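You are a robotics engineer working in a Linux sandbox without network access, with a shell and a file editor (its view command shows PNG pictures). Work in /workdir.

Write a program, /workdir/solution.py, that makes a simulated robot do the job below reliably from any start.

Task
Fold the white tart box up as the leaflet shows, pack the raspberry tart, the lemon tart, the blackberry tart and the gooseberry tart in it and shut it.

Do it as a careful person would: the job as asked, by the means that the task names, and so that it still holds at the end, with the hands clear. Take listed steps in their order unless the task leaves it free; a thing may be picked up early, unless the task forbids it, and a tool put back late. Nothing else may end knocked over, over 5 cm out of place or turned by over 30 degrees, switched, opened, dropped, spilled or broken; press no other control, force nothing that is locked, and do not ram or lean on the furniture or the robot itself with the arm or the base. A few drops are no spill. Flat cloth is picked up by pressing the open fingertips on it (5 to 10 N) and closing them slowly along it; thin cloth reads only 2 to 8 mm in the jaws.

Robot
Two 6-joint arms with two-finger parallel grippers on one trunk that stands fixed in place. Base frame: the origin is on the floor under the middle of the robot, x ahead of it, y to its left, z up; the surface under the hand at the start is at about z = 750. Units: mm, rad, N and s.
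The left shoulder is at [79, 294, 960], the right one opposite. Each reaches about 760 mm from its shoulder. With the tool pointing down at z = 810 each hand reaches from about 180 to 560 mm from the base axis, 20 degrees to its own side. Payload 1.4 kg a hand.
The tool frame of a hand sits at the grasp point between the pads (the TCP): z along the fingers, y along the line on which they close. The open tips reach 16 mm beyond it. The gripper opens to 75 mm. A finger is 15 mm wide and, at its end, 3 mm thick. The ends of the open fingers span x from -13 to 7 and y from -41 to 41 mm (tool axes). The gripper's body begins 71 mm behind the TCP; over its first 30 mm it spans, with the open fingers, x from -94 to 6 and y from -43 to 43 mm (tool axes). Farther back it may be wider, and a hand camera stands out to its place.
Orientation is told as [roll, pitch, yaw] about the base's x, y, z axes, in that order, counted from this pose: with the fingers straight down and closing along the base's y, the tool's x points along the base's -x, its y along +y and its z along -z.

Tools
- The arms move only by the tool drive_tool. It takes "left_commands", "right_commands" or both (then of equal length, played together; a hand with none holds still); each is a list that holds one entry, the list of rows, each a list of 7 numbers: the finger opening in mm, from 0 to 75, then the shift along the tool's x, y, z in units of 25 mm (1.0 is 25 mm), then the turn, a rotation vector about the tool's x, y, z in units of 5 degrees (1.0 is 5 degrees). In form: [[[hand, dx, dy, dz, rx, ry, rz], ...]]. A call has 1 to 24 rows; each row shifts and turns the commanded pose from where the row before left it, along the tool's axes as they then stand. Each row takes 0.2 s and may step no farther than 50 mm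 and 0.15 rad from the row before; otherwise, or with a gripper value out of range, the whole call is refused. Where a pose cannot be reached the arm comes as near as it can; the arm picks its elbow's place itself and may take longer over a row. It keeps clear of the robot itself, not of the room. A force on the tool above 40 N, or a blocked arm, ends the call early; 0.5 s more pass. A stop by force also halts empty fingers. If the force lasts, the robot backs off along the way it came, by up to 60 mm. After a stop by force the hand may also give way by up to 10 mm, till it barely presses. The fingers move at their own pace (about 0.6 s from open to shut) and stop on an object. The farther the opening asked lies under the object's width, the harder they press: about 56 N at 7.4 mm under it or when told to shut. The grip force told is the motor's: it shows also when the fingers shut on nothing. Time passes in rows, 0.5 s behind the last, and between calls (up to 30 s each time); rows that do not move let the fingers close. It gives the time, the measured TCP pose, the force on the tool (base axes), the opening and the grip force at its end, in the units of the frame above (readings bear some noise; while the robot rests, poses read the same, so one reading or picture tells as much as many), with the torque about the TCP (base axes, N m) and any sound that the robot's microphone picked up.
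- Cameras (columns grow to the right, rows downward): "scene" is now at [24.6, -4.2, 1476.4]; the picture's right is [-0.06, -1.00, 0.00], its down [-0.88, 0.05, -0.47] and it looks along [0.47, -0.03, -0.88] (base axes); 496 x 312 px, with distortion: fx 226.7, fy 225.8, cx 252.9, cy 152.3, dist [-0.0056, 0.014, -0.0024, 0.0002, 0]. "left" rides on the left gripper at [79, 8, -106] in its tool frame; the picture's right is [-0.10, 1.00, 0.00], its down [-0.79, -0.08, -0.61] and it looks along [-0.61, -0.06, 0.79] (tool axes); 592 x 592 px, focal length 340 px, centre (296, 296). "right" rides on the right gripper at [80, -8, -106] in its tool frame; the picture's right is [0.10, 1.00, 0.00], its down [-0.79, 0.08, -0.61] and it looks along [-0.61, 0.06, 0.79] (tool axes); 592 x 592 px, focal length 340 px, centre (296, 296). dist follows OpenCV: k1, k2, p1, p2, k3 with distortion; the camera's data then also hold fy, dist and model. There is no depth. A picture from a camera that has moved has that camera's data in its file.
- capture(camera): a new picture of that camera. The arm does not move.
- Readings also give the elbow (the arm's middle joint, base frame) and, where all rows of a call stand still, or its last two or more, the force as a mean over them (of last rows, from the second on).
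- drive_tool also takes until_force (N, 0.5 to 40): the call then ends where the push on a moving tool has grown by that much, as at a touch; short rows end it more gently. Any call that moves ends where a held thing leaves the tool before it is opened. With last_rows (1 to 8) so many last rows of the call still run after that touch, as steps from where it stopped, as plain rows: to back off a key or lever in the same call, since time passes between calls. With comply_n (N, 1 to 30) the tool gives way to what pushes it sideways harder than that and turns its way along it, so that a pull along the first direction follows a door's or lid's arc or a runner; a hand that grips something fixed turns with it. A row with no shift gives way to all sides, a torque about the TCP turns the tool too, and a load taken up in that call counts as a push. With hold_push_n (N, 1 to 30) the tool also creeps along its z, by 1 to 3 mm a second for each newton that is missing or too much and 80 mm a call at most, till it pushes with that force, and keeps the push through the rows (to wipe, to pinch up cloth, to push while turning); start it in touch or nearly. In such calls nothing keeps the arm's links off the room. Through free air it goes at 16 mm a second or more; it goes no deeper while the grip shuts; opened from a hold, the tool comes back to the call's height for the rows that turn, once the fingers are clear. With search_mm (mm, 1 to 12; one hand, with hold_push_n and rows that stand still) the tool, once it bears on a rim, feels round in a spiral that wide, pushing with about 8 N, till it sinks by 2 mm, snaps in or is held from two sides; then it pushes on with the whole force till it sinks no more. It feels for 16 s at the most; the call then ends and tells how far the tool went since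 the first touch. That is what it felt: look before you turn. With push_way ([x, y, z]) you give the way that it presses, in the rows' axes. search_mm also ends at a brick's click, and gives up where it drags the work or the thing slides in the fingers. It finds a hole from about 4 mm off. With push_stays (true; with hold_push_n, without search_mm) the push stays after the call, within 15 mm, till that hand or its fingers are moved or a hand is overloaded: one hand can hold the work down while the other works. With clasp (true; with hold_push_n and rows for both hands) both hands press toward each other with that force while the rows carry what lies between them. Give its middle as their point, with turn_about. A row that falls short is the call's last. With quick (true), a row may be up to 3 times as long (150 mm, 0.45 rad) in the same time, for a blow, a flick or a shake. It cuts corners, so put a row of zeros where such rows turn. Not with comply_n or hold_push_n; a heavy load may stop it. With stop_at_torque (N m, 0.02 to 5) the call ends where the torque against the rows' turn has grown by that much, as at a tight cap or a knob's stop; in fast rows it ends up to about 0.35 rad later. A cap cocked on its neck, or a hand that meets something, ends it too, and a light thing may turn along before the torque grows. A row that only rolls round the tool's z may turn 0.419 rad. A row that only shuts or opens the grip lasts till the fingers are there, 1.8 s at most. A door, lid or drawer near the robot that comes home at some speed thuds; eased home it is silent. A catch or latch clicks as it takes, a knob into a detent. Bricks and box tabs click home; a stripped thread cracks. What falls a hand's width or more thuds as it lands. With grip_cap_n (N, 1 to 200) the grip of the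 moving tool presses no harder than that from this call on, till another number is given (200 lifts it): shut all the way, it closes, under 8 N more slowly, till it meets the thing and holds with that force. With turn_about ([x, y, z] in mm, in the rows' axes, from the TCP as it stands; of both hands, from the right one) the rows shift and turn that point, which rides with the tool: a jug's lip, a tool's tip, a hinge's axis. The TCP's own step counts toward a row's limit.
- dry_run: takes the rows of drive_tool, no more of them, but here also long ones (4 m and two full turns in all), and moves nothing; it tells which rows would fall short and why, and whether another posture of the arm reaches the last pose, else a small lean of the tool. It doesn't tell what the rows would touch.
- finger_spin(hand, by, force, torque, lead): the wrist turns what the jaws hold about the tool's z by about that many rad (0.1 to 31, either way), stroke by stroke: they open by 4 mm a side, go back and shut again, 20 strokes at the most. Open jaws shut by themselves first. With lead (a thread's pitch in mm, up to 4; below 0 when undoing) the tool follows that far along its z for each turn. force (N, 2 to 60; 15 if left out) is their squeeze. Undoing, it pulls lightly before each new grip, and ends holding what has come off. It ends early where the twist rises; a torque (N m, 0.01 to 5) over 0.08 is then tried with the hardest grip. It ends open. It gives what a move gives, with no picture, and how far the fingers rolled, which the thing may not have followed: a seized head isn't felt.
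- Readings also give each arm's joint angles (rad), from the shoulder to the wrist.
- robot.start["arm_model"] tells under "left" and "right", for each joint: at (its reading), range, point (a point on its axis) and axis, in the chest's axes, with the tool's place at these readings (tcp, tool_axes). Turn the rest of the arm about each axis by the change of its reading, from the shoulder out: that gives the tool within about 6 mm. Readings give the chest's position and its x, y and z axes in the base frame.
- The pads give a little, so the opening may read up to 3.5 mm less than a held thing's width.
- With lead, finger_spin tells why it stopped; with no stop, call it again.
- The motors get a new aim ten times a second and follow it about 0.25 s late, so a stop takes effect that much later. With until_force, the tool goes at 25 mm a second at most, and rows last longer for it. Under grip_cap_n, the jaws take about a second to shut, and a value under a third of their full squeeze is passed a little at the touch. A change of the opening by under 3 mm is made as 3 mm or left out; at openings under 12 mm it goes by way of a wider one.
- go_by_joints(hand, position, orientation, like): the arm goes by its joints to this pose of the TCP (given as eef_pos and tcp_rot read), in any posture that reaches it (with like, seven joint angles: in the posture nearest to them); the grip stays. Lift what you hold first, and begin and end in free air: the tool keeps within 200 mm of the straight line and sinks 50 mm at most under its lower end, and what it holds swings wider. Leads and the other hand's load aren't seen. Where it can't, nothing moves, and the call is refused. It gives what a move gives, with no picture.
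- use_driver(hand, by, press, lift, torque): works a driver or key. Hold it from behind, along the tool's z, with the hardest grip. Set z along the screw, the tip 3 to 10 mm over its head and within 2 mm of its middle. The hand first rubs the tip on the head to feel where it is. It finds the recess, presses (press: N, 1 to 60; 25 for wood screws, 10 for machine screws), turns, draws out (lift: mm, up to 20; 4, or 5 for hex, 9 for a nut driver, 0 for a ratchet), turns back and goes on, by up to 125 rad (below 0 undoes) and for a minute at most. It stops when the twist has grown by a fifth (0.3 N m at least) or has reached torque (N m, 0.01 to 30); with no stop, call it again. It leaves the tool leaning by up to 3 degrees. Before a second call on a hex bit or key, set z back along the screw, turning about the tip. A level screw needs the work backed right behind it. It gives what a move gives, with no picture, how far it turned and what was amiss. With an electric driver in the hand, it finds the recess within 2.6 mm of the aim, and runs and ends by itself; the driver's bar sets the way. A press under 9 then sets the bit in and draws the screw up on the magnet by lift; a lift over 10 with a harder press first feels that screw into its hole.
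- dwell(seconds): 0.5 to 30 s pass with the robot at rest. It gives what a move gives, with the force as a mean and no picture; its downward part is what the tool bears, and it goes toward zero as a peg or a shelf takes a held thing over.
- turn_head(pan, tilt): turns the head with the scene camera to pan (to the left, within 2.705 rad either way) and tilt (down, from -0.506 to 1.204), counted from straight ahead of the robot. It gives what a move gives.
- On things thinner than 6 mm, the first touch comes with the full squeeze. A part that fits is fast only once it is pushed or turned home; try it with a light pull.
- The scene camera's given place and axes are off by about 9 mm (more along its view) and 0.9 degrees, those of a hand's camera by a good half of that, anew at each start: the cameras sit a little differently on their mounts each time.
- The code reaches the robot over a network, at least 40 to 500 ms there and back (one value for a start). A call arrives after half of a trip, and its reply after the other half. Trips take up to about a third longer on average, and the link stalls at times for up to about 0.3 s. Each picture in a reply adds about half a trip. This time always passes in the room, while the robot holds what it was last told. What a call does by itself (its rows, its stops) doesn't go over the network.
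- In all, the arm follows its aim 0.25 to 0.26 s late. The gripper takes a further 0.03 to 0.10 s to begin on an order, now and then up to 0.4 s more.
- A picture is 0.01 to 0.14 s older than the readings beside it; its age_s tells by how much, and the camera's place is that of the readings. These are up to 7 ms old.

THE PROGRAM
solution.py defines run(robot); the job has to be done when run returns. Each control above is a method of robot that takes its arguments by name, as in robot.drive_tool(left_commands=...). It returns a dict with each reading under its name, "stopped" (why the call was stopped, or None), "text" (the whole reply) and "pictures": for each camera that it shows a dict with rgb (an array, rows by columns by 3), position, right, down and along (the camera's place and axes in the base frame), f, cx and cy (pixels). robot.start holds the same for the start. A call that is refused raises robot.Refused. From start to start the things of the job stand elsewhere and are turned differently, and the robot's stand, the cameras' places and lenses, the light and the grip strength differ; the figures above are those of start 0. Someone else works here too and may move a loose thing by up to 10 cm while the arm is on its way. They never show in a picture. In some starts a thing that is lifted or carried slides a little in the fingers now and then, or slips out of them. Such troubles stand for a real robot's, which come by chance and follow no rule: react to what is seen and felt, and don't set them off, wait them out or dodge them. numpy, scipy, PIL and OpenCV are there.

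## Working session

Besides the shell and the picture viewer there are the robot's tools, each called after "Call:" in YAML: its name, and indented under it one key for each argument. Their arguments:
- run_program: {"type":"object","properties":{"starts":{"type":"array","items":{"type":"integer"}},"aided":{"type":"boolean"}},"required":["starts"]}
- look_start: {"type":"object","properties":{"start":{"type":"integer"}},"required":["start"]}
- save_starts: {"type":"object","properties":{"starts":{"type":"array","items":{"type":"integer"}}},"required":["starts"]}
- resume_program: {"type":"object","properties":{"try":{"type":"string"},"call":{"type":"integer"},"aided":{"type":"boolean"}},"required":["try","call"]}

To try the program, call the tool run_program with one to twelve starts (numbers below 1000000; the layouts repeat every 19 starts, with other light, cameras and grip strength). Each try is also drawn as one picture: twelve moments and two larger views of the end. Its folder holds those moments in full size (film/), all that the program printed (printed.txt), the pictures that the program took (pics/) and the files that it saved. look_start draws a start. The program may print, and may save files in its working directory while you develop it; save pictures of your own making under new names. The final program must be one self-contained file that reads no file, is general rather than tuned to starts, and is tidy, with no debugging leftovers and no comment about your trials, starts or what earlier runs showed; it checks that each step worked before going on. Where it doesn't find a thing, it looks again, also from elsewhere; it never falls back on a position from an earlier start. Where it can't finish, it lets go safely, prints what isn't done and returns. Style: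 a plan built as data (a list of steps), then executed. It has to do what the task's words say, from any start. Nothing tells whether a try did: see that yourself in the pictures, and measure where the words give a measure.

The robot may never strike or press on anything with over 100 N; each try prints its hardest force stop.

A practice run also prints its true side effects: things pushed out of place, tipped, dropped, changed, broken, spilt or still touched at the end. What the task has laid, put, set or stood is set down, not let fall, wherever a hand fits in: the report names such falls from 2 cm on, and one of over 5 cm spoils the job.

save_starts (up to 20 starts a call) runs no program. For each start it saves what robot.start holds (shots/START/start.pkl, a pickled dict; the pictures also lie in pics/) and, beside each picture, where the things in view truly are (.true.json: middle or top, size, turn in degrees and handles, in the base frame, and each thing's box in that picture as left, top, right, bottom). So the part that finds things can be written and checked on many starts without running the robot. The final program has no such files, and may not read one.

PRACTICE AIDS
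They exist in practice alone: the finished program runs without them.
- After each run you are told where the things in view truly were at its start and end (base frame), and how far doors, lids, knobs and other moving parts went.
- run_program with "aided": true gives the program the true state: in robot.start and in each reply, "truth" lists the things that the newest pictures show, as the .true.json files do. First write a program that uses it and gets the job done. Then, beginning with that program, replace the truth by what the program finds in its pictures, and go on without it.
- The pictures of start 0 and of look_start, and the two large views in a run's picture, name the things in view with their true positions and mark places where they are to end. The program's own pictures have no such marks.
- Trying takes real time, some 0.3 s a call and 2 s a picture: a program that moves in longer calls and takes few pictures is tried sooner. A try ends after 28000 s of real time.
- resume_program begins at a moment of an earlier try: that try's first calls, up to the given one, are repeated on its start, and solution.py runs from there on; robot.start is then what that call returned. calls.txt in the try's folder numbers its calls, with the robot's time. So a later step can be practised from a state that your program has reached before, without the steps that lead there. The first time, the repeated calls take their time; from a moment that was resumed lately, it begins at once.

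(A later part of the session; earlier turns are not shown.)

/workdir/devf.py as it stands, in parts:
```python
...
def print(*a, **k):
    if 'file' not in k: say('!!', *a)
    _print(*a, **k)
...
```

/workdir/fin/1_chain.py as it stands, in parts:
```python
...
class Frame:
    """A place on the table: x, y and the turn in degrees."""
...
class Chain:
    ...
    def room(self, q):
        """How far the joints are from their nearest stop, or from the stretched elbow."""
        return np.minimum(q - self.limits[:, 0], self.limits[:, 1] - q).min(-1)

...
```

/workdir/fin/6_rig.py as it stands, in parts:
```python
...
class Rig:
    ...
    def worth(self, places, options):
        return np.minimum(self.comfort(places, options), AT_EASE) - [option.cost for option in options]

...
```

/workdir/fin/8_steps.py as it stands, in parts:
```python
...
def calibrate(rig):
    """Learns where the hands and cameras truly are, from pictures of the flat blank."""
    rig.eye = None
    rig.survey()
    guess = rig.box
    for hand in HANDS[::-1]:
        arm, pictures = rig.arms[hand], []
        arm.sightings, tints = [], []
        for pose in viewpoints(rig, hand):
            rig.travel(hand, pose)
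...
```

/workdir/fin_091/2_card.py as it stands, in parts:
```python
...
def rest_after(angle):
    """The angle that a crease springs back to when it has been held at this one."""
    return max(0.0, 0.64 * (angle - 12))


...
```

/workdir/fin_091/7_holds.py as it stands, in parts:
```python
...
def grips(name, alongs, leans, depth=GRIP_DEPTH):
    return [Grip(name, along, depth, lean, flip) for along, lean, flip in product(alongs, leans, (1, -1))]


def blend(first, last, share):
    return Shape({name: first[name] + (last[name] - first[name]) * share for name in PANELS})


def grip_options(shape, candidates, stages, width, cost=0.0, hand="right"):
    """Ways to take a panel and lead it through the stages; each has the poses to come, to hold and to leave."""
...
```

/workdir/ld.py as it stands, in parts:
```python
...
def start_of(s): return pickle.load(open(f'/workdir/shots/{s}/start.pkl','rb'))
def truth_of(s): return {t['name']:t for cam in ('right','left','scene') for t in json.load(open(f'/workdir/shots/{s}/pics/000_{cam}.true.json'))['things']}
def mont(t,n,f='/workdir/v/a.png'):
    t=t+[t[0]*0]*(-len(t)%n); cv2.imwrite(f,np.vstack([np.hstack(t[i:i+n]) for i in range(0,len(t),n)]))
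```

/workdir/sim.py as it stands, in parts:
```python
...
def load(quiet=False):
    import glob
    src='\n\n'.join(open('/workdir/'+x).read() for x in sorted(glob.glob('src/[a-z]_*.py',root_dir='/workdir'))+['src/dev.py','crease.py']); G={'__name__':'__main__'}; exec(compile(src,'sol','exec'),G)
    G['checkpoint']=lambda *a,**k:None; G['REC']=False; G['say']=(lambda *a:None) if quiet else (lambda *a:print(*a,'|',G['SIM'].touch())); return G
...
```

```bash
cd /workdir; sed -n 331,620p fin/8_steps*
```

```text
    work = Option("left", 0, soften + close + [pinched, pinched.but(shift=70 * EZ)])
    spots = [Pose((0, -45, CARD), about(EX, lean) @ attitude(yaw)) for yaw in range(0, 360, 45) for lean in (0, 15, 30)]
    pins = [Option("right", 40 * (1 + spot.rotation[2, 2]), [spot.but(shift=75 * EZ), spot]) for spot in spots]
    arrange(rig, [[work], pins], (380, -185, -10), 0.08)
    rig.park("left")
    pin(rig, beside(rig, pins, work), 12)
    if rig.shape["front wall"] > 75:
        rig.travel("left", pinched.but(width=50, shift=60 * EZ))
        rig.go("left", pinched.but(width=50), speed=8, cap=200)
    else:
        if rig.shape["wall top"] < 35:
            rig.travel("left", soften[0])
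            rig.go("left", *soften[1:3], speed=8, cap=200)
            rig.go("left", *soften[3:], speed=4)
            rig.pause(7)
            free = soften[-1].but(push=np.zeros(3))
            rig.go("left", free, free.but(shift=(0, 15, 25)), free.but(shift=(0, 45, 40)), speed=6)
            rig.shape = rig.shape.but({"front wall": 48, "wall top": 60})
        else:
            rig.travel("left", close[0].but(shift=(0, 20, 20)))
        rig.go("left", *close[:2], speed=8, cap=200)
        rig.go("left", *close[2:], speed=4)
        rig.pause(2)
    rig.shape = rig.shape.but(dict.fromkeys(("front wall", "far front ear", "near front ear", *SIDES), 89.5)
                              | {"wall top": 81, "inner wall": 99})
    seat_tabs(rig, pinched)
    unpin(rig, "right", 80)
    if rig.clicks < 2:
        raise Trouble("the tabs have not both clicked")


# ---------------------------------------------------------------- the lid's wings and flap


def fold_flap(rig, name, top, hint):
    """Takes a wing or the flap by its faces and turns it to the angle top."""
    shape, options = rig.shape, []
    toward_flap = np.sign(PANELS[name].axis @ -EY)
    alongs = [toward_flap * along for along in (-30, -5, 20, 40)] if toward_flap else (-45, 0, 45)
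    candidates = grips(name, alongs, range(-60, 61, 12), 18 if top < 130 else 25)
    for ahead, raised in product((0, 15, 30), (-8, 0, 15, 30)):
        first = shape.but({name: shape[name] + ahead})
        last = shape.but({name: top, "back wall": shape["back wall"] + raised})
        stages = [first, blend(first, last, 0.5), last, shape.but({name: max(rest_after(top), first[name])})]
        options += grip_options(shape, candidates, stages, 72, ahead / 8 + abs(raised) / 6)
    arrange(rig, [options], hint)
    option = choose(rig, options)
    grip, stages = option.detail
    rig.park("left")
    take(rig, option)
    lead(rig, "right", grip, stages[0], stages[2], 5)
    rig.pause(8)
    lead(rig, "right", grip, stages[2], stages[3], 7)
    leave(rig, "right", grip.on(stages[3]), 30)
    rig.shape = rig.shape.but({name: rest_after(top)})
    rig.inspect({name: (0, 110)})


# ---------------------------------------------------------------- the tarts

SLOTS = {"raspberry": (35, -38), "lemon": (-35, -38), "blackberry": (35, 32), "gooseberry": (-35, 32)}
TART_LEANS = (0, 10, 20, 28, 36)
RIM, TART_GRIP = 21.5, 4


def at_tart(middle, yaw, lean, width):
    """The fingers on both sides of a tart's rim."""
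    rotation = attitude(yaw, lean)
    return Pose(np.r_[middle[:2], RIM] + rotation @ [3, 0, 10], rotation, width)


def tart_options(rig, middle, others, width):
    """Ways to stand round a tart, clear of the card and of the other tarts; the details are the leans."""
    choices = list(product(range(0, 360, 15), TART_LEANS))
    poses = [at_tart(middle, yaw, lean, width) for yaw, lean in choices]
    balls = np.array([pose.balls() for pose in poses])
    gaps = np.minimum(rig.shape.gap(balls + [0, 0, 5, 0]), rig.shape.gap(balls + [0, 0, 25, 0]))
    for other in others:
        beside_it = np.maximum(np.linalg.norm(balls[..., :2] - other[:2], axis=-1) - TART_RADIUS, 0)
        gaps = np.minimum(gaps, (np.hypot(beside_it, np.maximum(balls[..., 2] - RIM - 2, 0)) - balls[..., 3]).min(-1))
    return [Option(hand, max(0, 9 - gap) + lean / 10, [pose.but(shift=62 * EZ), pose], lean)
            for (_, lean), pose, gap in zip(choices, poses, gaps) for hand in HANDS if gap > 1]


def pick_options(rig, name):
    """Ways to take a tart where it is, each with all that speaks against it."""
    middle = rig.box.local(rig.tarts[name])
    options = tart_options(rig, middle, [rig.box.local(rig.tarts[other]) for other in rig.tarts if other != name], 74)
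    if not options:
        raise Trouble(f"there is no room round the {name} tart")
    outward = middle - rig.box.local(rig.sheet)
    outward /= np.linalg.norm(outward[:2])
    high = rig.comfort([rig.box], [option._replace(poses=option.poses[:1]) for option in options], 5)[0]
    comfort = np.minimum(high, rig.comfort([rig.box], options, -30)[0])
    return [option._replace(cost=option.cost + AT_EASE - min(room, AT_EASE)
                            + 6 * abs(np.prod(outward @ option.poses[1].rotation @ [[0, 1], [1, 0], [0, 0]])))
            for option, room in zip(options, comfort)]


def place_options(rig, name, picks):
    """Ways to set a tart in its place, each burdened with the best way to take it with that hand and lean."""
    earlier = [np.array(SLOTS[other]) for other in list(SLOTS)[:list(SLOTS).index(name)]]
    burden = {}
    for option in sorted(picks, key=lambda option: -option.cost):
        burden[option.hand, option.detail] = option.cost
    return [option._replace(cost=option.cost + burden[option.hand, option.detail])
            for option in tart_options(rig, np.array(SLOTS[name]), earlier, 66)
            if burden.get((option.hand, option.detail), np.inf) < 30]


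def route(pick, place):
    """The way of a tart: low over the table, and just over the wall near the box."""
    poses = []
    for share in np.linspace(0, 1, 12):
        pose = pick.toward(place, share)
        outside = np.abs(pose.tip[:2]).max() - 140
        poses.append(pose.but(width=0, shift=EZ * np.clip(62 - 0.8 * outside, 28, 62)))
    return poses


def best_route(rig, name):
    picks = pick_options(rig, name)
    places = place_options(rig, name, picks)
    if not places:
        raise Trouble(f"the {name} tart is out of reach")
    options = []
    for i in np.argsort(-rig.worth([rig.box], places)[0])[:12]:
        place = places[i]
        alike = sorted((pick for pick in picks if (pick.hand, pick.detail) == (place.hand, place.detail)),
                       key=lambda pick: pick.cost)[:8]
        for pick in alike:
            turning = np.linalg.norm(rotvec(pick.poses[1].rotation.T @ place.poses[1].rotation))
            options.append(Option(place.hand, place.cost + pick.cost - alike[0].cost + turning,
                                  route(pick.poses[1], place.poses[1]) + place.poses[1:], (pick.poses[1], place.poses[1])))
    return options[(np.minimum(rig.comfort([rig.box], options, -20)[0], AT_EASE) - [one.cost for one in options]).argmax()]


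def spot_tart(rig, hand, name, near, reach):
    """Where a hand's camera sees this tart, in the box frame as that hand has it."""
    view, offset = rig.view(hand), rig.arms[hand].offset
    discs = find_discs(view, rig.box.world(near) - offset, reach, TABLE + RIM - offset[2], lambda points: True)
    discs = [disc for disc in discs if min(FILLINGS, key=lambda kind: colour_miss(disc[2], kind)) == name
             or colour_miss(disc[2], name) < 0.2]
    if not discs:
        raise Trouble(f"the {name} tart is not where it should be")
    return rig.box.local(discs[0][1] + offset)


def pack(rig, name):
    """Takes a tart gently by its rim and sets it in its place in the box."""
    rig.park(*HANDS)
    find_tarts(rig, rig.survey(reach=25, swing=6))
    if name not in rig.tarts:
        raise Trouble(f"the {name} tart is not to be seen")
    demands = {other: place_options(rig, other, pick_options(rig, other)) for other in rig.tarts}
    if not demands[name] or rig.worth([rig.box], demands[name]).max() < 8:
        arrange(rig, [options for options in demands.values() if options], (380, -130, 0), 0.01)
    hand, _, _, (pick, place) = best_route(rig, name)
    middle = rig.box.local(rig.tarts[name])
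    rig.park(OTHER[hand])
    rig.travel(hand, pick.but(shift=70 * EZ))
    for height, reach in ((45, 35), (0, 12)):
        seen = spot_tart(rig, hand, name, middle, reach)
        pick, middle = pick.but(shift=(seen - middle) * [1, 1, 0]), seen
        rig.go(hand, pick.but(shift=max(height, 22) * EZ), speed=10, rest=1)
    rig.settle(hand)
    rig.go(hand, pick, speed=6, rest=1)
    rig.settle(hand, EZ)
    rig.go(hand, pick.but(width=62), rest=1, cap=TART_GRIP)
    rig.go(hand, pick.but(width=0), rest=10)
    if not 44 < rig.width(hand) < 57:
        raise Trouble(f"the {name} tart is not in the jaws")
    rig.arms[hand].holding = True
    way, down = route(pick, place), pick
    try:
        rig.go(hand, way[0], speed=7)
        rig.go(hand, *way, speed=20, spin=5)
        down = place
        rig.glance(hand, 15, 4)
        rig.go(hand, place.but(width=0, shift=62 * EZ), speed=6, rest=1)
        rig.settle(hand)
        rig.go(hand, place.but(width=0, shift=10 * EZ), speed=8)
    finally:
        if rig.width(hand) > 40:
            set_down(rig, hand, down)
    seen = spot_tart(rig, hand, name, np.r_[SLOTS[name], RIM], 25)
    if np.abs(seen[:2] - (0, -4)).max() > 47:
        raise Trouble(f"the {name} tart is too near the wall")
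    rig.packed[name] = seen


def set_down(rig, hand, pose):
    """Lowers the tart in the jaws to this pose, lets it go and rises."""
    above = max(rig.goal(hand).tip[2] - pose.tip[2], 0)
    rig.go(hand, pose.but(width=0, shift=above * EZ), pose.but(width=0, shift=6 * EZ), speed=10)
    rig.settle(hand)
    rig.go(hand, pose.but(width=0), speed=3, rest=2)
    rig.arms[hand].holding = False
    rig.go(hand, pose.but(width=66), rest=5)
    rig.go(hand, pose.but(width=66, shift=62 * EZ), speed=10, cap=200)


# ---------------------------------------------------------------- the lid


def slanted(slope, sideways, yaw):
    """A hand whose fingers point down and by slope toward the box's front."""
    return about(EX, slope) @ about(EY, -sideways) @ attitude(yaw)


def lid_options(rig):
    """Ways for a finger tip to raise the lid from behind and bring it over until the wings are between the sides."""
    wall, lid = rig.shape["back wall"], max(rig.shape["lid"], 0)
    rows = [(wall - 8, 0, 152, 0), (wall + 10, 3, 160, 0.1), (65, 8, 160, 0.3), (90, 12, 152, 0.5), (91, 30, 135, 0.6),
            (91, 48, 120, 0.7), (91, 62, 122, 0.8)]
    stages = [rig.shape.but({"back wall": back, "lid": max(over, lid)}) for back, over, _, _ in rows]
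    options = []
    for yaw, first, middle, sideways in product(range(0, 360, 45), (60, 70), (30, 45), (0, 25, 40)):
        slopes = np.interp([row[3] for row in rows], (0, 0.5, 1), (first, middle, 30))
        poses = [Pose(stage.point("lid", (0, PANELS["lid"].hinge[1] - row[2], -2)), slanted(slope, sideways, yaw))
                 for stage, row, slope in zip(stages, rows, slopes)]
        gap = min(stage.gap(pose.but(shift=-4 * stage.places["lid"][0][:, 2]).balls()) for stage, pose in zip(stages, poses))
        if gap > -4:
            options.append(Option("right", (70 - first + 45 - middle) / 10, [poses[0].back(50)] + poses))
    return options


def stop_options(rig, hand, spot, slopes, way_in):
    """Ways to stand two finger tips against a wall from outside, so that the box cannot slide."""
    options = []
    for slope, sideways, yaw in product(slopes, (-20, 0, 20), (90, 270)):
        pose = Pose(spot, slanted(slope, sideways, yaw), 50)
        if pose.balls()[4:, 2:].dot([1, -1]).min() > 10:
            options.append(Option(hand, abs(sideways) / 5 + abs(slope - slopes[0]) / 10,
                                  [pose.but(shift=shift) for shift in way_in] + [pose]))
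    return options


def tuck_options():
    """Ways for the lower finger to land on the flap, push it behind the front wall and take the lid down."""
    options = []
    for sideways, yaw in product((-30, -15, 0, 15, 30, 45), (0, 180)):
        poses = [Pose((0, y, z) - about(EX, -25) @ EY * 22.5, slanted(-25, sideways, yaw), 45)
                 for y, z in ((95, 150), (95, 77), (88, 77), (81, 77), (75, 77), (77, 58), (80, 105))]
        options.append(Option("left", abs(sideways) / 5, poses))
    return options


def shut_lid(rig):
    """Brings the lid over, guides its flap in behind the front wall and presses it down level."""
    lids, tucks = lid_options(rig), tuck_options()
    fronts = stop_options(rig, "left", (0, 96, 34), (-55, -45), [(0, 15, 30)])
    backs = stop_options(rig, "right", (0, -97, 38), (25, 35, 45), [(0, -25, 30), (0, -10, 0)])
    arrange(rig, [lids, tucks, fronts, backs], (420, -140, 0), 0.06)
    tuck = choose(rig, tucks)
    lid = beside(rig, lids, tuck._replace(poses=tuck.poses[:2]), slice(-1, None))
    front, back = beside(rig, fronts, lid), beside(rig, backs, tuck)
    rig.park("right")
    rig.travel("left", front.poses[0])
    rig.glance("left")
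    rig.go("left", *front.poses, speed=6)
    rig.travel("right", lid.poses[0])
    rig.go("right", lid.poses[1], speed=10)
    rig.go("right", *lid.poses[2:5], speed=8, spin=4)
    rig.go("right", *lid.poses[5:], speed=8, spin=4)
    rig.shape = rig.shape.but({"back wall": 90, "lid": 62})
    rig.go("left", front.poses[-1].but(shift=(0, 45, 20)))
    rig.travel("left", tuck.poses[0])
    rig.go("left", tuck.poses[1], speed=8, rest=2)
    rig.shape = rig.shape.but({"lid": 75})
    rig.go("right", lid.poses[-1].but(shift=(0, -30, 30)))
    rig.travel("right", back.poses[0])
    rig.go("right", *back.poses[1:], speed=8)
    for pose in tuck.poses[2:5]:
        rig.go("left", pose.but(push=-3 * EY), speed=4, rest=2)
    rig.go("left", tuck.poses[5], speed=6, rest=2)
    rig.go("right", *back.poses[::-1], speed=8)
    rig.go("left", tuck.poses[6], speed=6)
    press = tuck.poses[6].but(tip=(0, 62, 95), width=0)
    rig.go("left", press, rest=2)
    rig.go("left", press.but(tip=(0, 62, 52)), speed=5, rest=2)
    rig.go("left", press.but(tip=(0, 62, 52), push=-3 * EZ), rest=6)
    rig.go("left", press.but(tip=(0, 62, 65)), speed=5)
    rig.go("left", press.but(tip=(0, 90, 130)))
    rig.shape = rig.shape.but({"back wall": 88, "lid": 92, "flap": 92, "near wing": 90, "far wing": 90})
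    rig.inspect({"lid": (20, 96), "back wall": (40, 92)})
```

```bash
cd /workdir; ls runs | tail -12; for r in 093 094; do wc -l runs/$r*/calls.txt; head -3 runs/$r*/calls.txt | cut -c1-200; tail -4 runs/$r*/calls.txt | cut -c1-200; done; cat S L N; grep '^==' runs/093*/log.txt | cut -c1-200
```

```text
084_start15
084_start8
085_start14
086_start14
087_start14
088_start14
089_start14
090_start14
091_start14
092_start14
093_start14
094_start14
385 runs/093_start14/calls.txt
1 3.9 s drive_tool
2 7.9 s drive_tool
3 9.1 s turn_head
382 1003.2 s capture
383 1008.5 s drive_tool
384 1008.5 s capture
385 1013.5 s drive_tool
371 runs/094_start14/calls.txt
1 3.9 s drive_tool
2 7.9 s drive_tool
3 9.1 s turn_head
368 980.3 s drive_tool
369 982.5 s drive_tool
370 986.5 s drive_tool
371 986.6 s capture
#!/bin/bash
# S RUN [from to]: summary log (no moves)
./N $1 ${2:-0} ${3:-9999} | grep -vE '^#[0-9]+ [lr] g|^\* (beside|choose.*side al)' | awk '!/^= .* r(12|15|25|40) / || /err\[-?[0-9][0-9]|,-?[0-9][0-9],|=[0-9]/' | sed -E 's/ cam\[[^ ]*//; s/ hint\([^)]*\)//; s/ \(the readings.*//'
#!/bin/bash
# L PATTERN [grep -v regex] [tail]: logs of runs
for d in $(ls -d /workdir/runs/${1}*); do echo "--- $(basename $d)"; grep -vE "${2:-^ #}" $d/log.txt | tail -n ${3:-60} | cut -c1-${W:-170}; done
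#!/bin/bash
# N RUN from to [sed]: log lines between two call numbers; truth shown only where it changes
python3 - "$@" <<'P'
import sys,glob,re
f=sorted(glob.glob(f'/workdir/runs/{sys.argv[1]}*/log.txt'))[-1]; n=0; last={}; a,b=int(sys.argv[2]),int(sys.argv[3])
for l in open(f):
    m=re.search(r'#(\d+)',l); n=int(m[1]) if m else n
    if a<=n<=b:
        w=l.split(); o=[]
        for x in w:
            m=re.fullmatch(r'(B)(\[.*)|(FBe|FFe|NBe|NFe|FS|NS|FWg|FW|WT|IW|BW|LID|NW|FL)(-?\d+)',x)
            if m:
                k=m[1] or m[3]
                if last.get(k)==x: continue
                last[k]=x
            o.append(x)
        print(re.sub(r'\.\d G',' G',' '.join(o))[:150])
P
== 4 turn the four ears in #160 t401 B[399,-214,-28] FBe-14 FFe-14 FS88 NBe-14 NFe-14 NS88
== 5 raise the front wall #239 t616 B[390,-239,-2] FBe88 FFe81 FS88 NBe88 NFe81 NS88
== 6 lock the inner wall #255 t661 B[397,-276,6] FBe88 FFe81 FS84 FW42 NBe88 NFe82 NS86
== 7 raise the back wall #292 t759 B[378,-178,-10] FBe88 FFe90 FS91 FW89 IW88 NBe88 NFe90 NS91 WT91
== 8 fold the flap in #307 t808 B[377,-95,-10] BW35 FBe87 FFe90 FS90 FW89 IW88 NBe88 NFe90 NS92 WT91
== 9 start the near wing #319 t845 B[386,-106,-11] BW33 FBe87 FFe90 FL55 FS90 FW89 IW88 NBe88 NFe90 NS92 WT91
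== 10 fold the near wing in #339 t901 B[424,-163,24] BW33 FBe87 FFe90 FL55 FS90 FW89 IW88 LID9 NBe88 NFe90 NS91 NW51 WT91
== end #385 t1014 B[397,-137,-48] BW33 FBe87 FFe90 FL55 FS90 FW89 IW88 LID9 NBe88 NFe90 NS91 NW51 WT91
```

```bash
cd /workdir; cat fin/4_room*; cat dry.py
```

```text
def plan_grid(centre, reach, step, height):
    """A square of level points; the first index goes along x."""
    span = spread_of(reach, step)
    x, y = np.meshgrid(centre[0] + span, centre[1] + span, indexing="ij")
    return np.dstack([x, y, np.full(x.shape, float(height))])


def opened(mask, size):
    return cv2.morphologyEx(mask.astype(np.uint8), cv2.MORPH_OPEN, np.ones((size, size), np.uint8)) > 0


def best_run(votes, inside):
    """The ends of that stretch round an index whose votes sum highest."""
    total = np.r_[0, np.cumsum(votes)]
    return total[:inside].argmin(), inside + total[inside:].argmax()


class Room:
    """A map of the table top and of what stands on it besides the box."""

    STEP = 5.0
    GROUND = plan_grid((400, -100), 750, STEP, TABLE)

    def __init__(self, view, box, shape):
        pixels, seen = view.project(self.GROUND), view.shows(self.GROUND, border=8)
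        card = view.at(cv2.dilate(view.silhouette(box, shape).astype(np.uint8), np.ones((7, 7), np.uint8)), pixels) > 0
        green, blue = np.moveaxis(view.at(view.tint, pixels) - view.wood, -1, 0)
        contrast = view.white - view.wood
        plain = (np.abs(green - blue * contrast[0] / contrast[1]) < 0.1) & (blue > -0.45) & ~view.at(view.dark, pixels)
        wood = opened(seen & plain & (cv2.medianBlur(blue, 5) < 0.42 * contrast[1]), 4)
        votes = np.select([~seen | card, wood, plain], [0.05, 1.0, -0.25], -1.0)
        row, column = self.cells(box.origin)
        right, left = best_run(votes[row - 20:row + 60].sum(0), column)
        front = best_run(votes[:, right:left].sum(1), row)[0]
        table = np.zeros(wood.shape, bool)
        table[front:, right:left] = True
        self.depth = (distance_transform_edt(table) - distance_transform_edt(~table)) * self.STEP
        self.things = opened(seen & ~wood & ~card & (self.depth > 15), 6)
        self.bare, self.obstacles = table & ~self.things & (self.GROUND[..., 0] < 800), []

    def sort_things(self, sheet):
        """Takes what lies about the baking sheet's middle as low and all else as tall; gives that middle anew."""
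        for _ in range(4):
            low = self.things & (np.linalg.norm(self.GROUND[..., :2] - sheet[:2], axis=-1) < 150)
            sheet = self.GROUND[low].mean(0) if low.any() else sheet
        self.obstacles = [(distance_transform_edt(~part) * self.STEP, TABLE + height)
                          for part, height in ((low, 25), (self.things & ~low, 280)) if part.any()]
        return sheet

    def cells(self, points):
        cells = (points[..., :2] - self.GROUND[0, 0, :2]) / self.STEP + 0.5
        return tuple(np.moveaxis(np.clip(cells, 0, len(self.GROUND) - 1).astype(int), -1, 0))

    def is_wood(self, points):
        return self.bare[self.cells(points)]

    def gap(self, balls):
        """How far balls are from the things on the table."""
        gaps, cells = np.full(balls.shape[:-1], 200.0), self.cells(balls)
        for chart, top in self.obstacles:
            gaps = np.minimum(gaps, np.hypot(chart[cells], np.maximum(balls[..., 2] - top, 0)) - balls[..., 3])
        return gaps.min(-1)


TART_RADIUS, TART_HEIGHT = 26.5, 19.0
# How much less green and blue than red each filling has, against the white card.
FILLINGS = {"raspberry": (-1.0, -1.4), "lemon": (-0.17, -0.8), "blackberry": (-0.5, -0.3), "gooseberry": (0.06, -0.95)}


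def colour_miss(tint, name):
    """How far a tint is from a filling's, which may be paled by a gleam."""
    own = np.array(FILLINGS[name])
    return np.linalg.norm(tint - own * np.clip(tint @ own / (own @ own), 0.45, 1.5), axis=-1)


def find_discs(view, centre, reach, height, allowed):
    """Round coloured spots of a tart's size at this height, the clearest first, as (score, middle, tint)."""
    step = 2.0 if reach < 150 else 3.0
    points = plan_grid(centre, reach + 40, step, height)
    columns, rows = np.moveaxis(view.project(points).astype(np.float32), -1, 0)
    tint, seen = cv2.remap(view.tint, columns, rows, cv2.INTER_LINEAR) - view.white, view.shows(points) * 1.0
    radius = np.linalg.norm(plan_grid((0, 0), 40, step, 0), axis=-1)

    def mean(image, inner, outer):
        ring = (inner <= radius) & (radius <= outer)
        return cv2.filter2D(image, -1, ring / ring.sum(), borderType=cv2.BORDER_REPLICATE)

    def seen_mean(image, inner, outer):
        return mean(image * seen, inner, outer) / np.maximum(mean(seen, inner, outer), 0.3)

    filling = np.dstack([seen_mean(tint[..., k], 0, 16) for k in (0, 1)])
    colour = np.minimum(np.linalg.norm(tint, axis=-1), 0.7)
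    score = (seen_mean(colour, 0, 24) - seen_mean(colour, 30, 38)) * (mean(seen, 0, 24) > 0.85)
    score *= allowed(points) & (np.linalg.norm(points[..., :2] - centre[:2], axis=-1) < reach)
    discs = []
    while len(discs) < 6 and score.max() > 0.1:
        best = np.unravel_index(score.argmax(), score.shape)
        discs.append((score[best], points[best], filling[best]))
        score[np.linalg.norm(points - points[best], axis=-1) < 45] = 0
    return discs


def name_tarts(discs, names):
    """Shares the names out among the spots by colour; gives each tart's middle."""
    def worth(disc, name):
        return min(disc[0], 0.3) - 0.7 * colour_miss(disc[2], name) if disc else 0.0

    best = max(permutations(discs + [None] * min(len(names), 2), len(names)), default=[],
               key=lambda chosen: sum(map(worth, chosen, names)))
    return {name: disc[1] for name, disc in zip(names, best) if disc}
"""dry.py RUN STEP [upto]: plays the plan from a checkpoint on an ideal robot with ideal sight (planner check)"""
import sys,os,glob,pickle,base64,time,numpy as np,types
from scipy.spatial.transform import Rotation as R
run,step=sys.argv[1],int(sys.argv[2]); ck=None if run[0]=='L' else sorted(glob.glob(f'/workdir/runs/{run}*/ck_{step:02d}_*.pkl'))[-1]
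src='\n\n'.join(open(f).read() for f in sorted(glob.glob('/workdir/fin/[0-9]*.py')))+'\n\n'+open('/workdir/devf.py').read()
d=f'/tmp/dry{os.getpid()}'; os.makedirs(d); os.chdir(d); open('s.py','w').write(src)
G={'__name__':'sol'}; exec(compile(src,d+'/s.py','exec'),G); G['RESUME']=ck and base64.b64encode(open(ck,'rb').read()); G['UPTO']=int(sys.argv[3]) if len(sys.argv)>3 else 99
G['checkpoint']=lambda *a:None; G['dump']=lambda o:None; G['tstate']=lambda:''; G['_print']=lambda *a,**k:print(*a,**k) if 'file' in k else None
import re
def bad(l):
    if l.startswith('=='): S['step']=l.split()[1]; return False
    m=re.search(r'comfort(-?\d+) cost(-?\d+)',l); g=re.search(r'gap(-?\d+)',l); w=re.search(r'worth\[(.*)\] space(-?\d+)',l)
    b=l[0]=='!' or l[0]==' ' or (m and (int(m[1])<7 or int(m[2])>11)) or (g and int(g[1])<31) or (w and (min(map(int,w[1].split(',')))<5 or int(w[2])<8))
    if b: print(S['step'],re.sub(r' [zx]\[.*?\]| hint\(.*?\)','',l.strip())[:110])
    return False
S={}; Rig=G['_Rig']
def call(rig,control,**k):
    S['rig']=rig; r=rig.reply=dict(rig.reply); r['text']=''; r['stopped']=None; G['DEV']['n']+=1; r['t']+=0.8+k.get('seconds',0)
    rig.clicks=2
    for h in G['HANDS']:
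        for row in k.get(h+'_commands',[[]])[0]:
            assert np.linalg.norm(row[1:4])*25<=50 and np.linalg.norm(row[4:])*np.radians(5)<=.15,row
            r['t']+=.2; r[h+'_width']=max(row[0],52 if rig.arms[h].cap==4 else 2.5 if rig.arms[h].cap>30 else 65); r[h+'_gripper_force']=53
_go=G['_go']
def go(rig,h,*a,**k):
    _go(rig,h,*a,**k); arm=rig.arms[h]; r=rig.reply; q=np.array(r[h+'_joint angles']); q[G['Chain'].JOINTS]=arm.q
    p,m=arm.chain.forward(arm.q)[:2]; r[h+'_joint angles']=q; r[h+'_eef_pos']=p; r[h+'_tcp_rot']=R.from_matrix(m@G['DOWN']).as_euler('xyz')
    o=rig.arms[G['OTHER'][h]]; b=arm.balls(arm.q,arm.goal.width); g=G['gap_between'](b,o.balls(o.q,o.goal.width)); room=np.degrees(arm.chain.room(arm.q)); bg=G['body_gap'](b[:-7]); rg=rig.room.gap(b)
    if g<25 or room<1.5 or bg<28 or (rg<5 and G['DEV']['step'] not in range(13,17)): G['say'](f"! tight {h} arms{g:.0f} joints{room:.1f} body{bg:.0f} things{rg:.0f} at{G['I'](rig.goal(h).tip)}")
G['_go']=go; Rig.call=call
Rig.sight=lambda *a,**k:None
def survey(rig,*a,**k): rig.park(*G['HANDS'])
Rig.survey=survey
G['find_tarts']=lambda rig,v:rig.tarts.update() or [rig.tarts.pop(n,None) for n in rig.packed]
G['spot_tart']=lambda rig,h,n,near,reach:near
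start={}
if not ck:
    import json
    n=run[1:]; start=pickle.load(open(f'/workdir/shots/{n}/start.pkl','rb')); T={t['name']:t for cam in ('right','left','scene') for t in json.load(open(f'/workdir/shots/{n}/pics/000_{cam}.true.json'))['things']}
    def setup(rig):
        b=T['white tart box']; rig.box=G['Frame'](*b['centre'][:2],b['yaw']%360-180); G['dump']=lambda o:None
        for h in G['HANDS']: rig.view(h)
        v=rig.view('scene'); room=rig.room=G['Room'](v,rig.box,rig.shape); sh=T['small baking sheet']; rig.sheet=np.array(sh['centre'],float)
        room.things|=np.abs(G['Frame'](*sh['centre'][:2],sh['yaw']).local(room.GROUND)[...,:2]).max(-1)<88; room.bare&=~room.things; room.sort_things(rig.sheet)
        rig.tarts={k:np.array(T[k+' tart']['centre'],float) for k in G['FILLINGS'] if k+' tart' in T}; rig.park(*G['HANDS'])
    G['PLAN0'][:2]=[G['Step']('setup',setup),G['Step']('nothing',lambda r:None)]
t=time.time(); G['run'](types.SimpleNamespace(start=start)); 
print(''.join(l[:int(os.environ.get('W',150))].rstrip()+'\n' for l in open('log.txt') if not l.startswith(' #') and (not os.environ.get('Q') or bad(l))),'cpu',round(time.time()-t)); os.system(f'rm -r {d}')
```

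```bash
cd /workdir; paste runs/093*/calls.txt runs/094*/calls.txt | awk '$2!=$6' | head -8; ls runs/094*; ls runs/094*/film | head -14; ./N 094 0 400 | head -20; ./S 093 339 400
```

```text
224 584.5 s drive_tool	224 584.4 s drive_tool
225 585.6 s drive_tool	225 585.4 s drive_tool
226 587.4 s drive_tool	226 587.2 s drive_tool
227 590.2 s drive_tool	227 590.0 s drive_tool
228 590.3 s capture	228 590.1 s capture
229 592.5 s drive_tool	229 592.3 s drive_tool
230 595.1 s drive_tool	230 594.0 s drive_tool
231 597.3 s drive_tool	231 596.0 s drive_tool
calls.txt
ck_10_339.pkl
film
film.png
log.txt
pics
printed.txt
rec.pkl
solution.py
00_401s.png
01_453s.png
02_483s.png
03_542s.png
04_603s.png
05_677s.png
06_715s.png
07_797s.png
08_885s.png
09_940s.png
10_963s.png
11_987s.png
== 10 fold the near wing in #339 t901 B[424,-163,24] BW33 FBe87 FFe90 FL55 FS90 FW89 IW88 LID9 NBe88 NFe90 NS91 NW51 WT91
* best_place [429,-165,24]->[450,-185,-56] hint(420, -110, -40) worth[10] space62
* choose right comfort63 cost0 near side al0 lean0 f-1
#340 r g[-87,0,83] e[31,-56,71] w55 G0 F[1,-1,2] B[363,-146,-10] FBe82 FFe80 FS88 NFe82 NS78
? #341 locate failed r25
#342 r g[-87,0,28] e[34,-69,71] w55 G0 F[-3,1,2]
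#343 r g[-86,0,28] e[38,-69,70] w0 G41 F[-5,0,0]
!! fold the near wing in: the near side is not in the jaws
#344 r g[-86,0,28] e[38,-69,70] w60 G0 F[0,0,0]
#345 r g[-86,0,98] e[33,-52,66] w60 G0 F[1,-1,-2]
#346 r g[-279,-131,180] e[-8,43,62] w74 G0 F[2,-1,1]
? #347 locate failed r140
* best_place [429,-165,24]->[450,-185,-56] hint(420, -110, -40) worth[10] space62
* choose right comfort63 cost0 near side al0 lean0 f-1
#348 r g[-87,0,83] e[31,-55,67] w55 G0 F[-4,0,-1]
? #349 locate failed r25
#350 r g[-87,0,28] e[36,-69,71] w55 G0 F[-3,1,2]
#351 r g[-86,0,28] e[37,-71,70] w0 G40 F[-2,1,-2]
!! fold the near wing in: the near side is not in the jaws
#352 r g[-86,0,28] e[37,-72,71] w60 G0 F[0,1,0]
= #339 hand r45 share0.98 len1416 moved[0,-6,1] err[5,-2,0] WT=81/91 IW=99/88 LID=3/9 NW=52/51
== 10 fold the near wing in #339 t901 B[424,-163,24] BW33 FBe87 FFe90 FL55 FS90 FW89 IW88 LID9 NBe88 NFe90 NS91 NW51 WT91
* best_place [429,-165,24]->[405,-135,-48] worth[12] space41
= #341 hand r25 share0.96 len328 moved[-2,4,0] err[3,2,0] WT=81/91 IW=99/88 LID=3/9
= #348 hand r40 share1.00 len288 moved[-1,-8,0] err[7,-6,0] WT=81/91 IW=99/88 LID=3/9
* choose right comfort21 cost8 near wing al5 lean-24 f-1
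= #350 hand r25 share0.92 len848 moved[-2,-1,0] err[6,-7,0] WT=81/91 IW=99/88
!#351 right hand out of reach, approached as far as the arm can: row 5 (row 5: the arm would meet the robot's body; short by 8.0 mm and 0.0 rad)
!! fold the near wing in: the right arm is in the robot's own way
= #355 scene r140 share0.93 len1728 moved[1,2,0] err[7,-5,0] WT=81/91 IW=99/88 NW=51/51
= #357 hand r20 share1.00 len1112 moved[-4,0,0] err[3,-5,0] WT=81/91 IW=99/88 NW=53/51
* best_place [400,-142,-48]->[400,-142,-48] worth[11] space44
* choose right comfort20 cost8 near wing al5 lean-24 f-1
= #359 hand r25 share0.99 len940 moved[4,-2,0] err[7,-7,0] WT=81/91 IW=99/88
!#360 right hand out of reach, approached as far as the arm can: row 5 (row 5: the arm would meet the robot's body; short by 8.0 mm and 0.0 rad)
!! fold the near wing in: the right arm is in the robot's own way
= #364 scene r140 share0.90 len1780 moved[1,1,0] err[8,-6,1] WT=81/91 IW=99/88 NW=51/51
= #366 hand r20 share0.99 len1112 moved[-5,0,0] err[3,-6,1] WT=81/91 IW=99/88 NW=52/51
* best_place [400,-143,-47]->[400,-143,-47] worth[12] space46
* choose right comfort20 cost8 near wing al5 lean-24 f-1
= #368 hand r25 share0.99 len952 moved[4,-1,0] err[7,-7,1] WT=81/91 IW=99/88
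!#369 right hand out of reach, approached as far as the arm can: row 5 (row 5: the arm would meet the robot's body; short by 8.0 mm and 0.0 rad)
!! fold the near wing in: the right arm is in the robot's own way
= #373 scene r140 share0.94 len1756 moved[2,1,0] err[10,-6,1] WT=81/91 IW=99/88 NW=50/51
= #375 hand r20 share1.00 len1088 moved[-6,0,0] err[4,-6,1] WT=81/91 IW=99/88 NW=52/51
* best_place [401,-143,-47]->[401,-143,-47] worth[11] space46
* choose right comfort20 cost8 near wing al5 lean-24 f-1
= #377 hand r25 share0.99 len960 moved[4,0,0] err[8,-6,1] WT=81/91 IW=99/88
!#378 right hand out of reach, approached as far as the arm can: row 4 (row 4: the arm would meet the robot's body; short by 4.0 mm and 0.0 rad)
!! fold the near wing in: the right arm is in the robot's own way
= #382 scene r140 share0.93 len1744 moved[2,0,0] err[10,-6,0] WT=81/91 IW=99/88 NW=50/51
= #384 hand r20 share0.99 len1084 moved[-5,0,0] err[5,-7,0] WT=81/91 IW=99/88 NW=52/51
!! Not done: fold the near wing in; start the far wing; fold the far wing in; pack the raspberry tart; pack the lemon tart; pack the blackberry tart; 
== end #385 t1014
```

```bash
cd /workdir; cat ld.py; cat ed.py; grep -n "wing" src/*.py | head -20 | cut -c1-220; ls src | tail -30 | tr '\n' ' '
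```

```text
import glob,pickle,json,time,sys
for f in sorted(glob.glob('/workdir/fin/[0-9]*.py')): exec(compile(open(f).read(),f,'exec'))
np.set_printoptions(linewidth=200,suppress=True,precision=1)
def start_of(s): return pickle.load(open(f'/workdir/shots/{s}/start.pkl','rb'))
def truth_of(s): return {t['name']:t for cam in ('right','left','scene') for t in json.load(open(f'/workdir/shots/{s}/pics/000_{cam}.true.json'))['things']}
def mont(t,n,f='/workdir/v/a.png'):
    t=t+[t[0]*0]*(-len(t)%n); cv2.imwrite(f,np.vstack([np.hstack(t[i:i+n]) for i in range(0,len(t),n)]))
import glob
def rep(a,b):
    fs=[f for f in glob.glob('/workdir/fin/[0-9]*.py') if a in open(f).read()]
    assert len(fs)==1 and open(fs[0]).read().count(a)==1,(len(fs),a[:70])
    s=open(fs[0]).read(); open(fs[0],'w').write(s.replace(a,b))
def redef(name,text):
    """replaces a top-level def/class or a method (name='    def x')"""
    import re
    ind=len(name)-len(name.lstrip()); pat=re.compile(r'^'+re.escape(name)+r'\b.*?(?=^\n+^ {0,%d}\S|\Z)'%ind,re.S|re.M)
    fs=[f for f in glob.glob('/workdir/fin/[0-9]*.py') if pat.search(open(f).read())]; assert len(fs)==1,(name,fs)
    s=open(fs[0]).read(); assert len(pat.findall(s))==1,name
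    open(fs[0],'w').write(pat.sub(lambda m:text.strip('\n')+'\n',s))
src/b_abox.py:30:    PANELS[f"{name} wing"] = ("lid", (81.5 * side, -240), (side, 0), [mirrored(WING, side)])
src/b_vision.py:212:def fit_box(view, box, shape, reach, swing, free=()):
src/b_vision.py:213:    """Fits the card when it may have slid by reach (mm) and turned by swing (degrees)."""
src/b_vision.py:222:    moves = lattice((reach, step), (reach, step), (np.radians(swing), step / 150))
src/d_rig.py:4:    At yaw 0 the fingers close along Y and the camera is on the -X side. Lean swings the finger tips away
src/d_rig.py:5:    from the camera's side; tilt swings them toward the tool's +y.
src/dev.py:5:         'front wall': 'FW', 'wall top': 'WT', 'inner wall': 'IW', 'back wall': 'BW', 'lid': 'LID', 'right lid wing': 'NW', 'left lid wing': 'FWg', 'lid flap': 'FL'}
src/dev.py:90:MINE={'NS':'near side','FS':'far side','NFe':'near front ear','FFe':'far front ear','NBe':'near back ear','FBe':'far back ear','FW':'front wall','WT':'wall top','IW':'inner wall','BW':'back wall','LID':'lid
a_base.py b_abox.py b_vision.py c_arm.py d_rig.py dev.py 
```

```bash
cd /workdir; cat >> ld.py <<'E'
def rig_of(run,step):
    import zlib,io,builtins
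    g=globals(); g['_CLS']={k:v for k,v in g.items() if isinstance(v,type)}; builtins.DEVG=g
    class U(pickle.Unpickler):
        def persistent_load(s,pid): return None
    return U(io.BytesIO(zlib.decompress(open(sorted(glob.glob(f'/workdir/runs/{run}*/ck_{step:02d}_*.pkl'))[-1],'rb').read()))).load()[0]
E
cat > w1.py <<'E'
exec(open('ld.py').read())
rig=rig_of('093',10); rig.room.obstacles=[]
def opts(shape,name,top,hand):
    options=[]; toward_flap=np.sign(PANELS[name].axis@-EY)
    candidates=grips(name,[toward_flap*a for a in (-30,-5,20,40)],range(-60,61,12),18 if top<130 else 25)
    for ahead,raised in product((0,15,30),(-8,0,15,30)):
        first=shape.but({name:shape[name]+ahead}); last=shape.but({name:top,"back wall":shape["back wall"]+raised})
        stages=[first,blend(first,last,0.5),last,shape.but({name:max(rest_after(top),first[name])})]
        options+=grip_options(shape,candidates,stages,72,ahead/8+abs(raised)/6,hand)
    return options
base=rig.shape.but({'lid':3,'near wing':0,'far wing':0})
for name,other,first,top in (('near wing',0,55,155),('far wing',90,55,155),('far wing',0,55,155),('near wing',90,55,155)):
  sh=base.but({name:first,('far wing' if name=='near wing' else 'near wing'):other})
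  for hand in HANDS:
    o=opts(sh,name,top,hand); out=[]
    for th in range(-180,180,20):
        P=[Frame(x,y,th) for x in range(300,541,40) for y in range(-340,101,55)]
        w=rig.worth(P,o); i,j=np.unravel_index(w.argmax(),w.shape); g=o[j].detail[0]
        if w.max()>2: out.append(f"{th}:{w.max():.0f}({P[i].values[0]:.0f},{P[i].values[1]:.0f})n{(w.max(1)>4).sum()}l{g.lean}f{g.flip}")
    print(name,other,hand,len(o),'mincost',round(min(x.cost for x in o)),*out)
E
time python3 w1.py
```

```text
near wing 0 left 282 mincost 0 -180:9(300,-10)n2l-36f-1 -160:13(340,-10)n12l-36f-1 -140:14(340,-120)n21l-36f-1 -120:17(420,-65)n22l-36f-1 -100:17(420,100)n13l-36f-1 20:15(340,-10)n7l36f1 40:19(340,-10)n18l24f1 60:19(300,100)n24l0f1 80:19(300,100)n20l24f1 100:17(300,100)n17l0f1 120:16(300,45)n11l0f1 140:16(300,100)n4l0f1
near wing 0 right 282 mincost 0 -180:17(300,-175)n35l0f1 -160:16(340,-175)n18l0f1 -140:10(340,-340)n5l-24f-1 -120:13(460,-340)n13l-36f-1 -100:15(460,-340)n20l-36f-1 -80:18(460,-340)n21l-24f-1 -60:18(460,-230)n22l-24f-1 -40:17(460,-65)n17l-36f-1 -20:16(420,100)n6l-36f-1 40:4(300,-340)n0l24f1 60:19(300,-340)n10l0f1 80:19(300,-340)n26l0f1 100:19(300,-340)n41l0f1 120:19(300,-285)n49l0f1 140:19(300,-175)n51l0f1 160:19(300,-120)n47l24f1
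far wing 90 left 255 mincost 2 -160:5(420,-120)n2l36f1 -140:8(460,-10)n8l36f1 -120:8(500,100)n3l36f1 -100:4(420,100)n0l36f1 -40:7(340,100)n1l0f-1 -20:13(340,45)n10l0f-1 0:14(300,100)n16l0f-1 20:14(300,-10)n20l0f-1 40:16(300,45)n22l0f-1 60:16(300,100)n17l0f-1 80:11(460,100)n7l-24f-1
far wing 90 right 255 mincost 2 -120:8(460,-340)n3l36f1 -100:11(460,-230)n15l24f1 -80:13(420,-120)n22l24f1 -60:8(420,-65)n14l36f1 -40:6(340,-175)n3l24f1 -20:10(380,-340)n2l0f-1 0:13(300,-340)n8l0f-1 20:14(300,-340)n19l0f-1 40:14(300,-340)n29l0f-1 60:16(300,-340)n38l0f-1 80:16(300,-340)n45l0f-1 100:16(300,-340)n50l0f-1 120:16(300,-230)n40l0f-1 140:14(300,-120)n21l0f-1 160:8(300,45)n3l-24f-1
far wing 0 left 279 mincost 0 -160:14(420,-120)n8l36f1 -140:17(460,-10)n14l36f1 -120:17(500,100)n9l36f1 -100:13(420,100)n4l36f1 -80:9(380,100)n2l36f1 -40:10(340,100)n1l0f-1 -20:16(340,45)n11l0f-1 0:17(300,100)n17l0f-1 20:19(300,-10)n21l-24f-1 40:19(300,45)n23l0f-1 60:19(300,100)n19l0f-1 80:18(460,100)n9l-24f-1 100:5(420,100)n1l-36f-1
far wing 0 right 279 mincost 0 -120:17(460,-340)n6l36f1 -100:18(460,-230)n16l24f1 -80:19(420,-120)n33l24f1 -60:17(420,-65)n41l36f1 -40:13(380,-65)n33l36f1 -20:13(340,-10)n16l36f1 0:16(300,-340)n13l0f-1 20:17(300,-340)n21l0f-1 40:17(300,-340)n33l0f-1 60:19(300,-340)n42l0f-1 80:19(300,-340)n46l0f-1 100:19(300,-340)n50l0f-1 120:19(300,-230)n45l0f-1 140:19(340,-65)n25l-24f-1 160:14(340,-10)n8l-36f-1
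near wing 90 left 258 mincost 2 -160:4(300,100)n1l-24f-1 -140:5(340,100)n4l-24f-1 -120:8(420,-65)n10l-36f-1 -100:8(420,100)n8l-36f-1 20:7(300,-65)n3l24f1 40:14(300,45)n17l0f1 60:16(300,100)n23l0f1 80:14(300,45)n20l0f1 100:14(300,100)n15l0f1 120:13(300,45)n10l0f1 140:13(300,100)n3l0f1
near wing 90 right 258 mincost 2 -180:14(300,-175)n32l0f1 -160:13(340,-175)n17l0f1 -140:5(340,-120)n2l0f1 -120:6(380,-340)n3l-24f-1 -100:6(380,-340)n5l-24f-1 -80:11(460,-340)n12l-24f-1 -60:11(460,-230)n11l-24f-1 -40:8(460,-65)n7l-36f-1 -20:6(420,100)n1l-36f-1 60:16(300,-340)n5l0f1 80:16(300,-340)n23l0f1 100:16(300,-340)n37l0f1 120:16(300,-285)n47l0f1 140:16(300,-175)n49l0f1 160:14(300,-285)n45l0f1
real	0m29.138s
user	0m28.447s
sys	0m0.332s
```

```bash
cd /workdir; cat > w1.py <<'E'
exec(open('ld.py').read())
rig=rig_of('093',10); rig.room.obstacles=[]
def opts(shape,name,top,hand):
    options=[]; toward_flap=np.sign(PANELS[name].axis@-EY)
    candidates=grips(name,[toward_flap*a for a in (-30,-5,20,40)],range(-72,73,12),18 if top<130 else 25)
    for ahead,raised in product((0,15,30),(-8,0,15,30)):
        first=shape.but({name:shape[name]+ahead}); last=shape.but({name:top,"back wall":shape["back wall"]+raised})
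        stages=[first,blend(first,last,0.5),last,shape.but({name:max(rest_after(top),first[name])})]
        options+=grip_options(shape,candidates,stages,72,ahead/8+abs(raised)/6,hand)
    return options
for flap in (0,55):
 base=rig.shape.but({'lid':3,'near wing':0,'far wing':0,'flap':flap}); print('flap',flap)
 for name,other,first,top in (('near wing',0,0,105),('far wing',0,0,105),('near wing',0,55,155),('far wing',90,55,155),('far wing',0,55,155),('near wing',90,55,155)):
    sh=base.but({name:first,('far wing' if name=='near wing' else 'near wing'):other})
    o=opts(sh,name,top,'right'); out=[]
    for th in range(-100,41,20):
        P=[Frame(x,y,th) for x in range(340,481,35) for y in range(-300,-59,40)]
        w=rig.worth(P,o); i,j=np.unravel_index(w.argmax(),w.shape); g=o[j].detail[0]
        if w.max()>2: out.append(f"{th}:{w.max():.0f}({P[i].values[0]:.0f},{P[i].values[1]:.0f})n{(w.max(1)>4).sum()}l{g.lean}")
    print(name,top,other,*out)
E
time python3 w1.py; python3 - <<'E'
exec(open('/workdir/ld.py').read())
for s in range(19):
    T=truth_of(s); t=[v for k,v in T.items() if 'leaf' in k or 'stand' in k]
    print(s,[(np.round(x['centre'][:2]).astype(int).tolist(),round(x['yaw'])) for x in t[:1]],end='; ')
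print([k for k in T if 'box' not in k], t[0])
E
```

```text
flap 0
near wing 105 0 -100:17(480,-300)n11l-60 -80:17(480,-300)n12l-36 -60:15(480,-300)n7l-24 -40:13(480,-60)n4l-48 -20:16(445,-300)n13l-48 0:18(445,-220)n32l-48 20:19(445,-140)n35l-12 40:19(445,-60)n35l-12
far wing 105 0 -100:17(480,-220)n14l24 -80:19(445,-100)n25l24 -60:18(375,-60)n33l48 -40:17(340,-60)n19l60 -20:12(340,-60)n2l72
near wing 155 0 -100:15(410,-260)n26l-24 -80:17(445,-300)n30l-36 -60:18(445,-220)n25l-24 -40:17(445,-100)n17l-36 -20:7(410,-60)n4l-48
far wing 155 90 -100:12(410,-260)n15l24 -80:12(410,-140)n26l24 -60:8(410,-220)n27l24 -40:8(375,-140)n11l24 -20:14(340,-300)n4l0 0:15(340,-300)n8l0 20:15(340,-300)n16l0 40:15(340,-300)n27l0
far wing 155 0 -100:18(410,-260)n18l24 -80:18(410,-140)n29l24 -60:17(410,-60)n35l36 -40:14(375,-140)n24l24 -20:14(340,-300)n13l0 0:16(340,-300)n9l0 20:16(340,-300)n18l0 40:18(340,-300)n28l0
near wing 155 90 -100:8(410,-260)n11l-24 -80:10(410,-300)n16l-24 -60:12(445,-220)n14l-24 -40:8(445,-100)n9l-36 -20:7(410,-60)n1l-48
flap 55
near wing 105 0 -100:17(480,-300)n13l-60 -80:17(480,-300)n10l-36 -60:15(480,-300)n7l-24 -40:13(480,-60)n3l-48 -20:15(480,-300)n6l-24 0:17(480,-300)n22l-24 20:19(445,-140)n35l-12 40:19(445,-60)n35l-12
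far wing 105 0 -100:17(480,-220)n14l24 -80:19(445,-100)n25l24 -60:18(375,-60)n34l48 -40:17(340,-60)n19l60 -20:12(340,-60)n2l72
near wing 155 0 -100:13(445,-300)n21l-36 -80:17(445,-300)n20l-36 -60:18(445,-220)n16l-24 -40:17(445,-100)n9l-36
far wing 155 90 -100:12(445,-260)n11l24 -80:10(410,-140)n22l24 -60:8(410,-60)n14l36 -40:6(340,-180)n5l24 -20:4(340,-140)n0l24 0:13(340,-300)n6l0 20:13(340,-300)n16l0 40:14(340,-300)n27l0
far wing 155 0 -100:18(445,-260)n15l24 -80:17(410,-140)n28l36 -60:17(410,-60)n35l36 -40:13(375,-60)n24l36 -20:11(340,-100)n9l36 0:16(340,-300)n7l0 20:16(340,-300)n17l0 40:17(340,-300)n28l0
near wing 155 90 -100:6(375,-300)n6l-24 -80:9(410,-300)n10l-24 -60:12(445,-220)n11l-24 -40:8(445,-100)n5l-36
0 []; 1 []; 2 []; 3 []; 4 []; 5 []; 6 []; 7 []; 8 []; 9 []; 10 []; 11 []; 12 []; 13 []; 14 []; 15 []; 16 []; 17 []; 18 [([613, -284], -87)]; ['raspberry tart', 'lemon tart', 'blackberry tart', 'gooseberry tart', 'small baking sheet'] {'name': 'tart box leaflet', 'centre': [613.0, -284.0, 883.0], 'size': [420.0, 193.0, 265.0], 'yaw': -87.0, 'tilt': 0, 'foot_top_z': [750.0, 1015.0], 'box': [204, 3, 334, 108]}
real	0m24.051s
user	0m23.673s
sys	0m0.387s
```

```bash
cd /workdir; python3 - <<'E'
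exec(open('/workdir/ld.py').read())
t=[]
for s in range(19):
    im=cv2.resize(start_of(s)['pictures']['scene']['rgb'][...,::-1],(372,234),interpolation=cv2.INTER_AREA).copy(); cv2.putText(im,str(s),(4,18),0,.6,(0,0,255),2); t.append(im)
mont(t,4)
E
```

```text
(no output)
```

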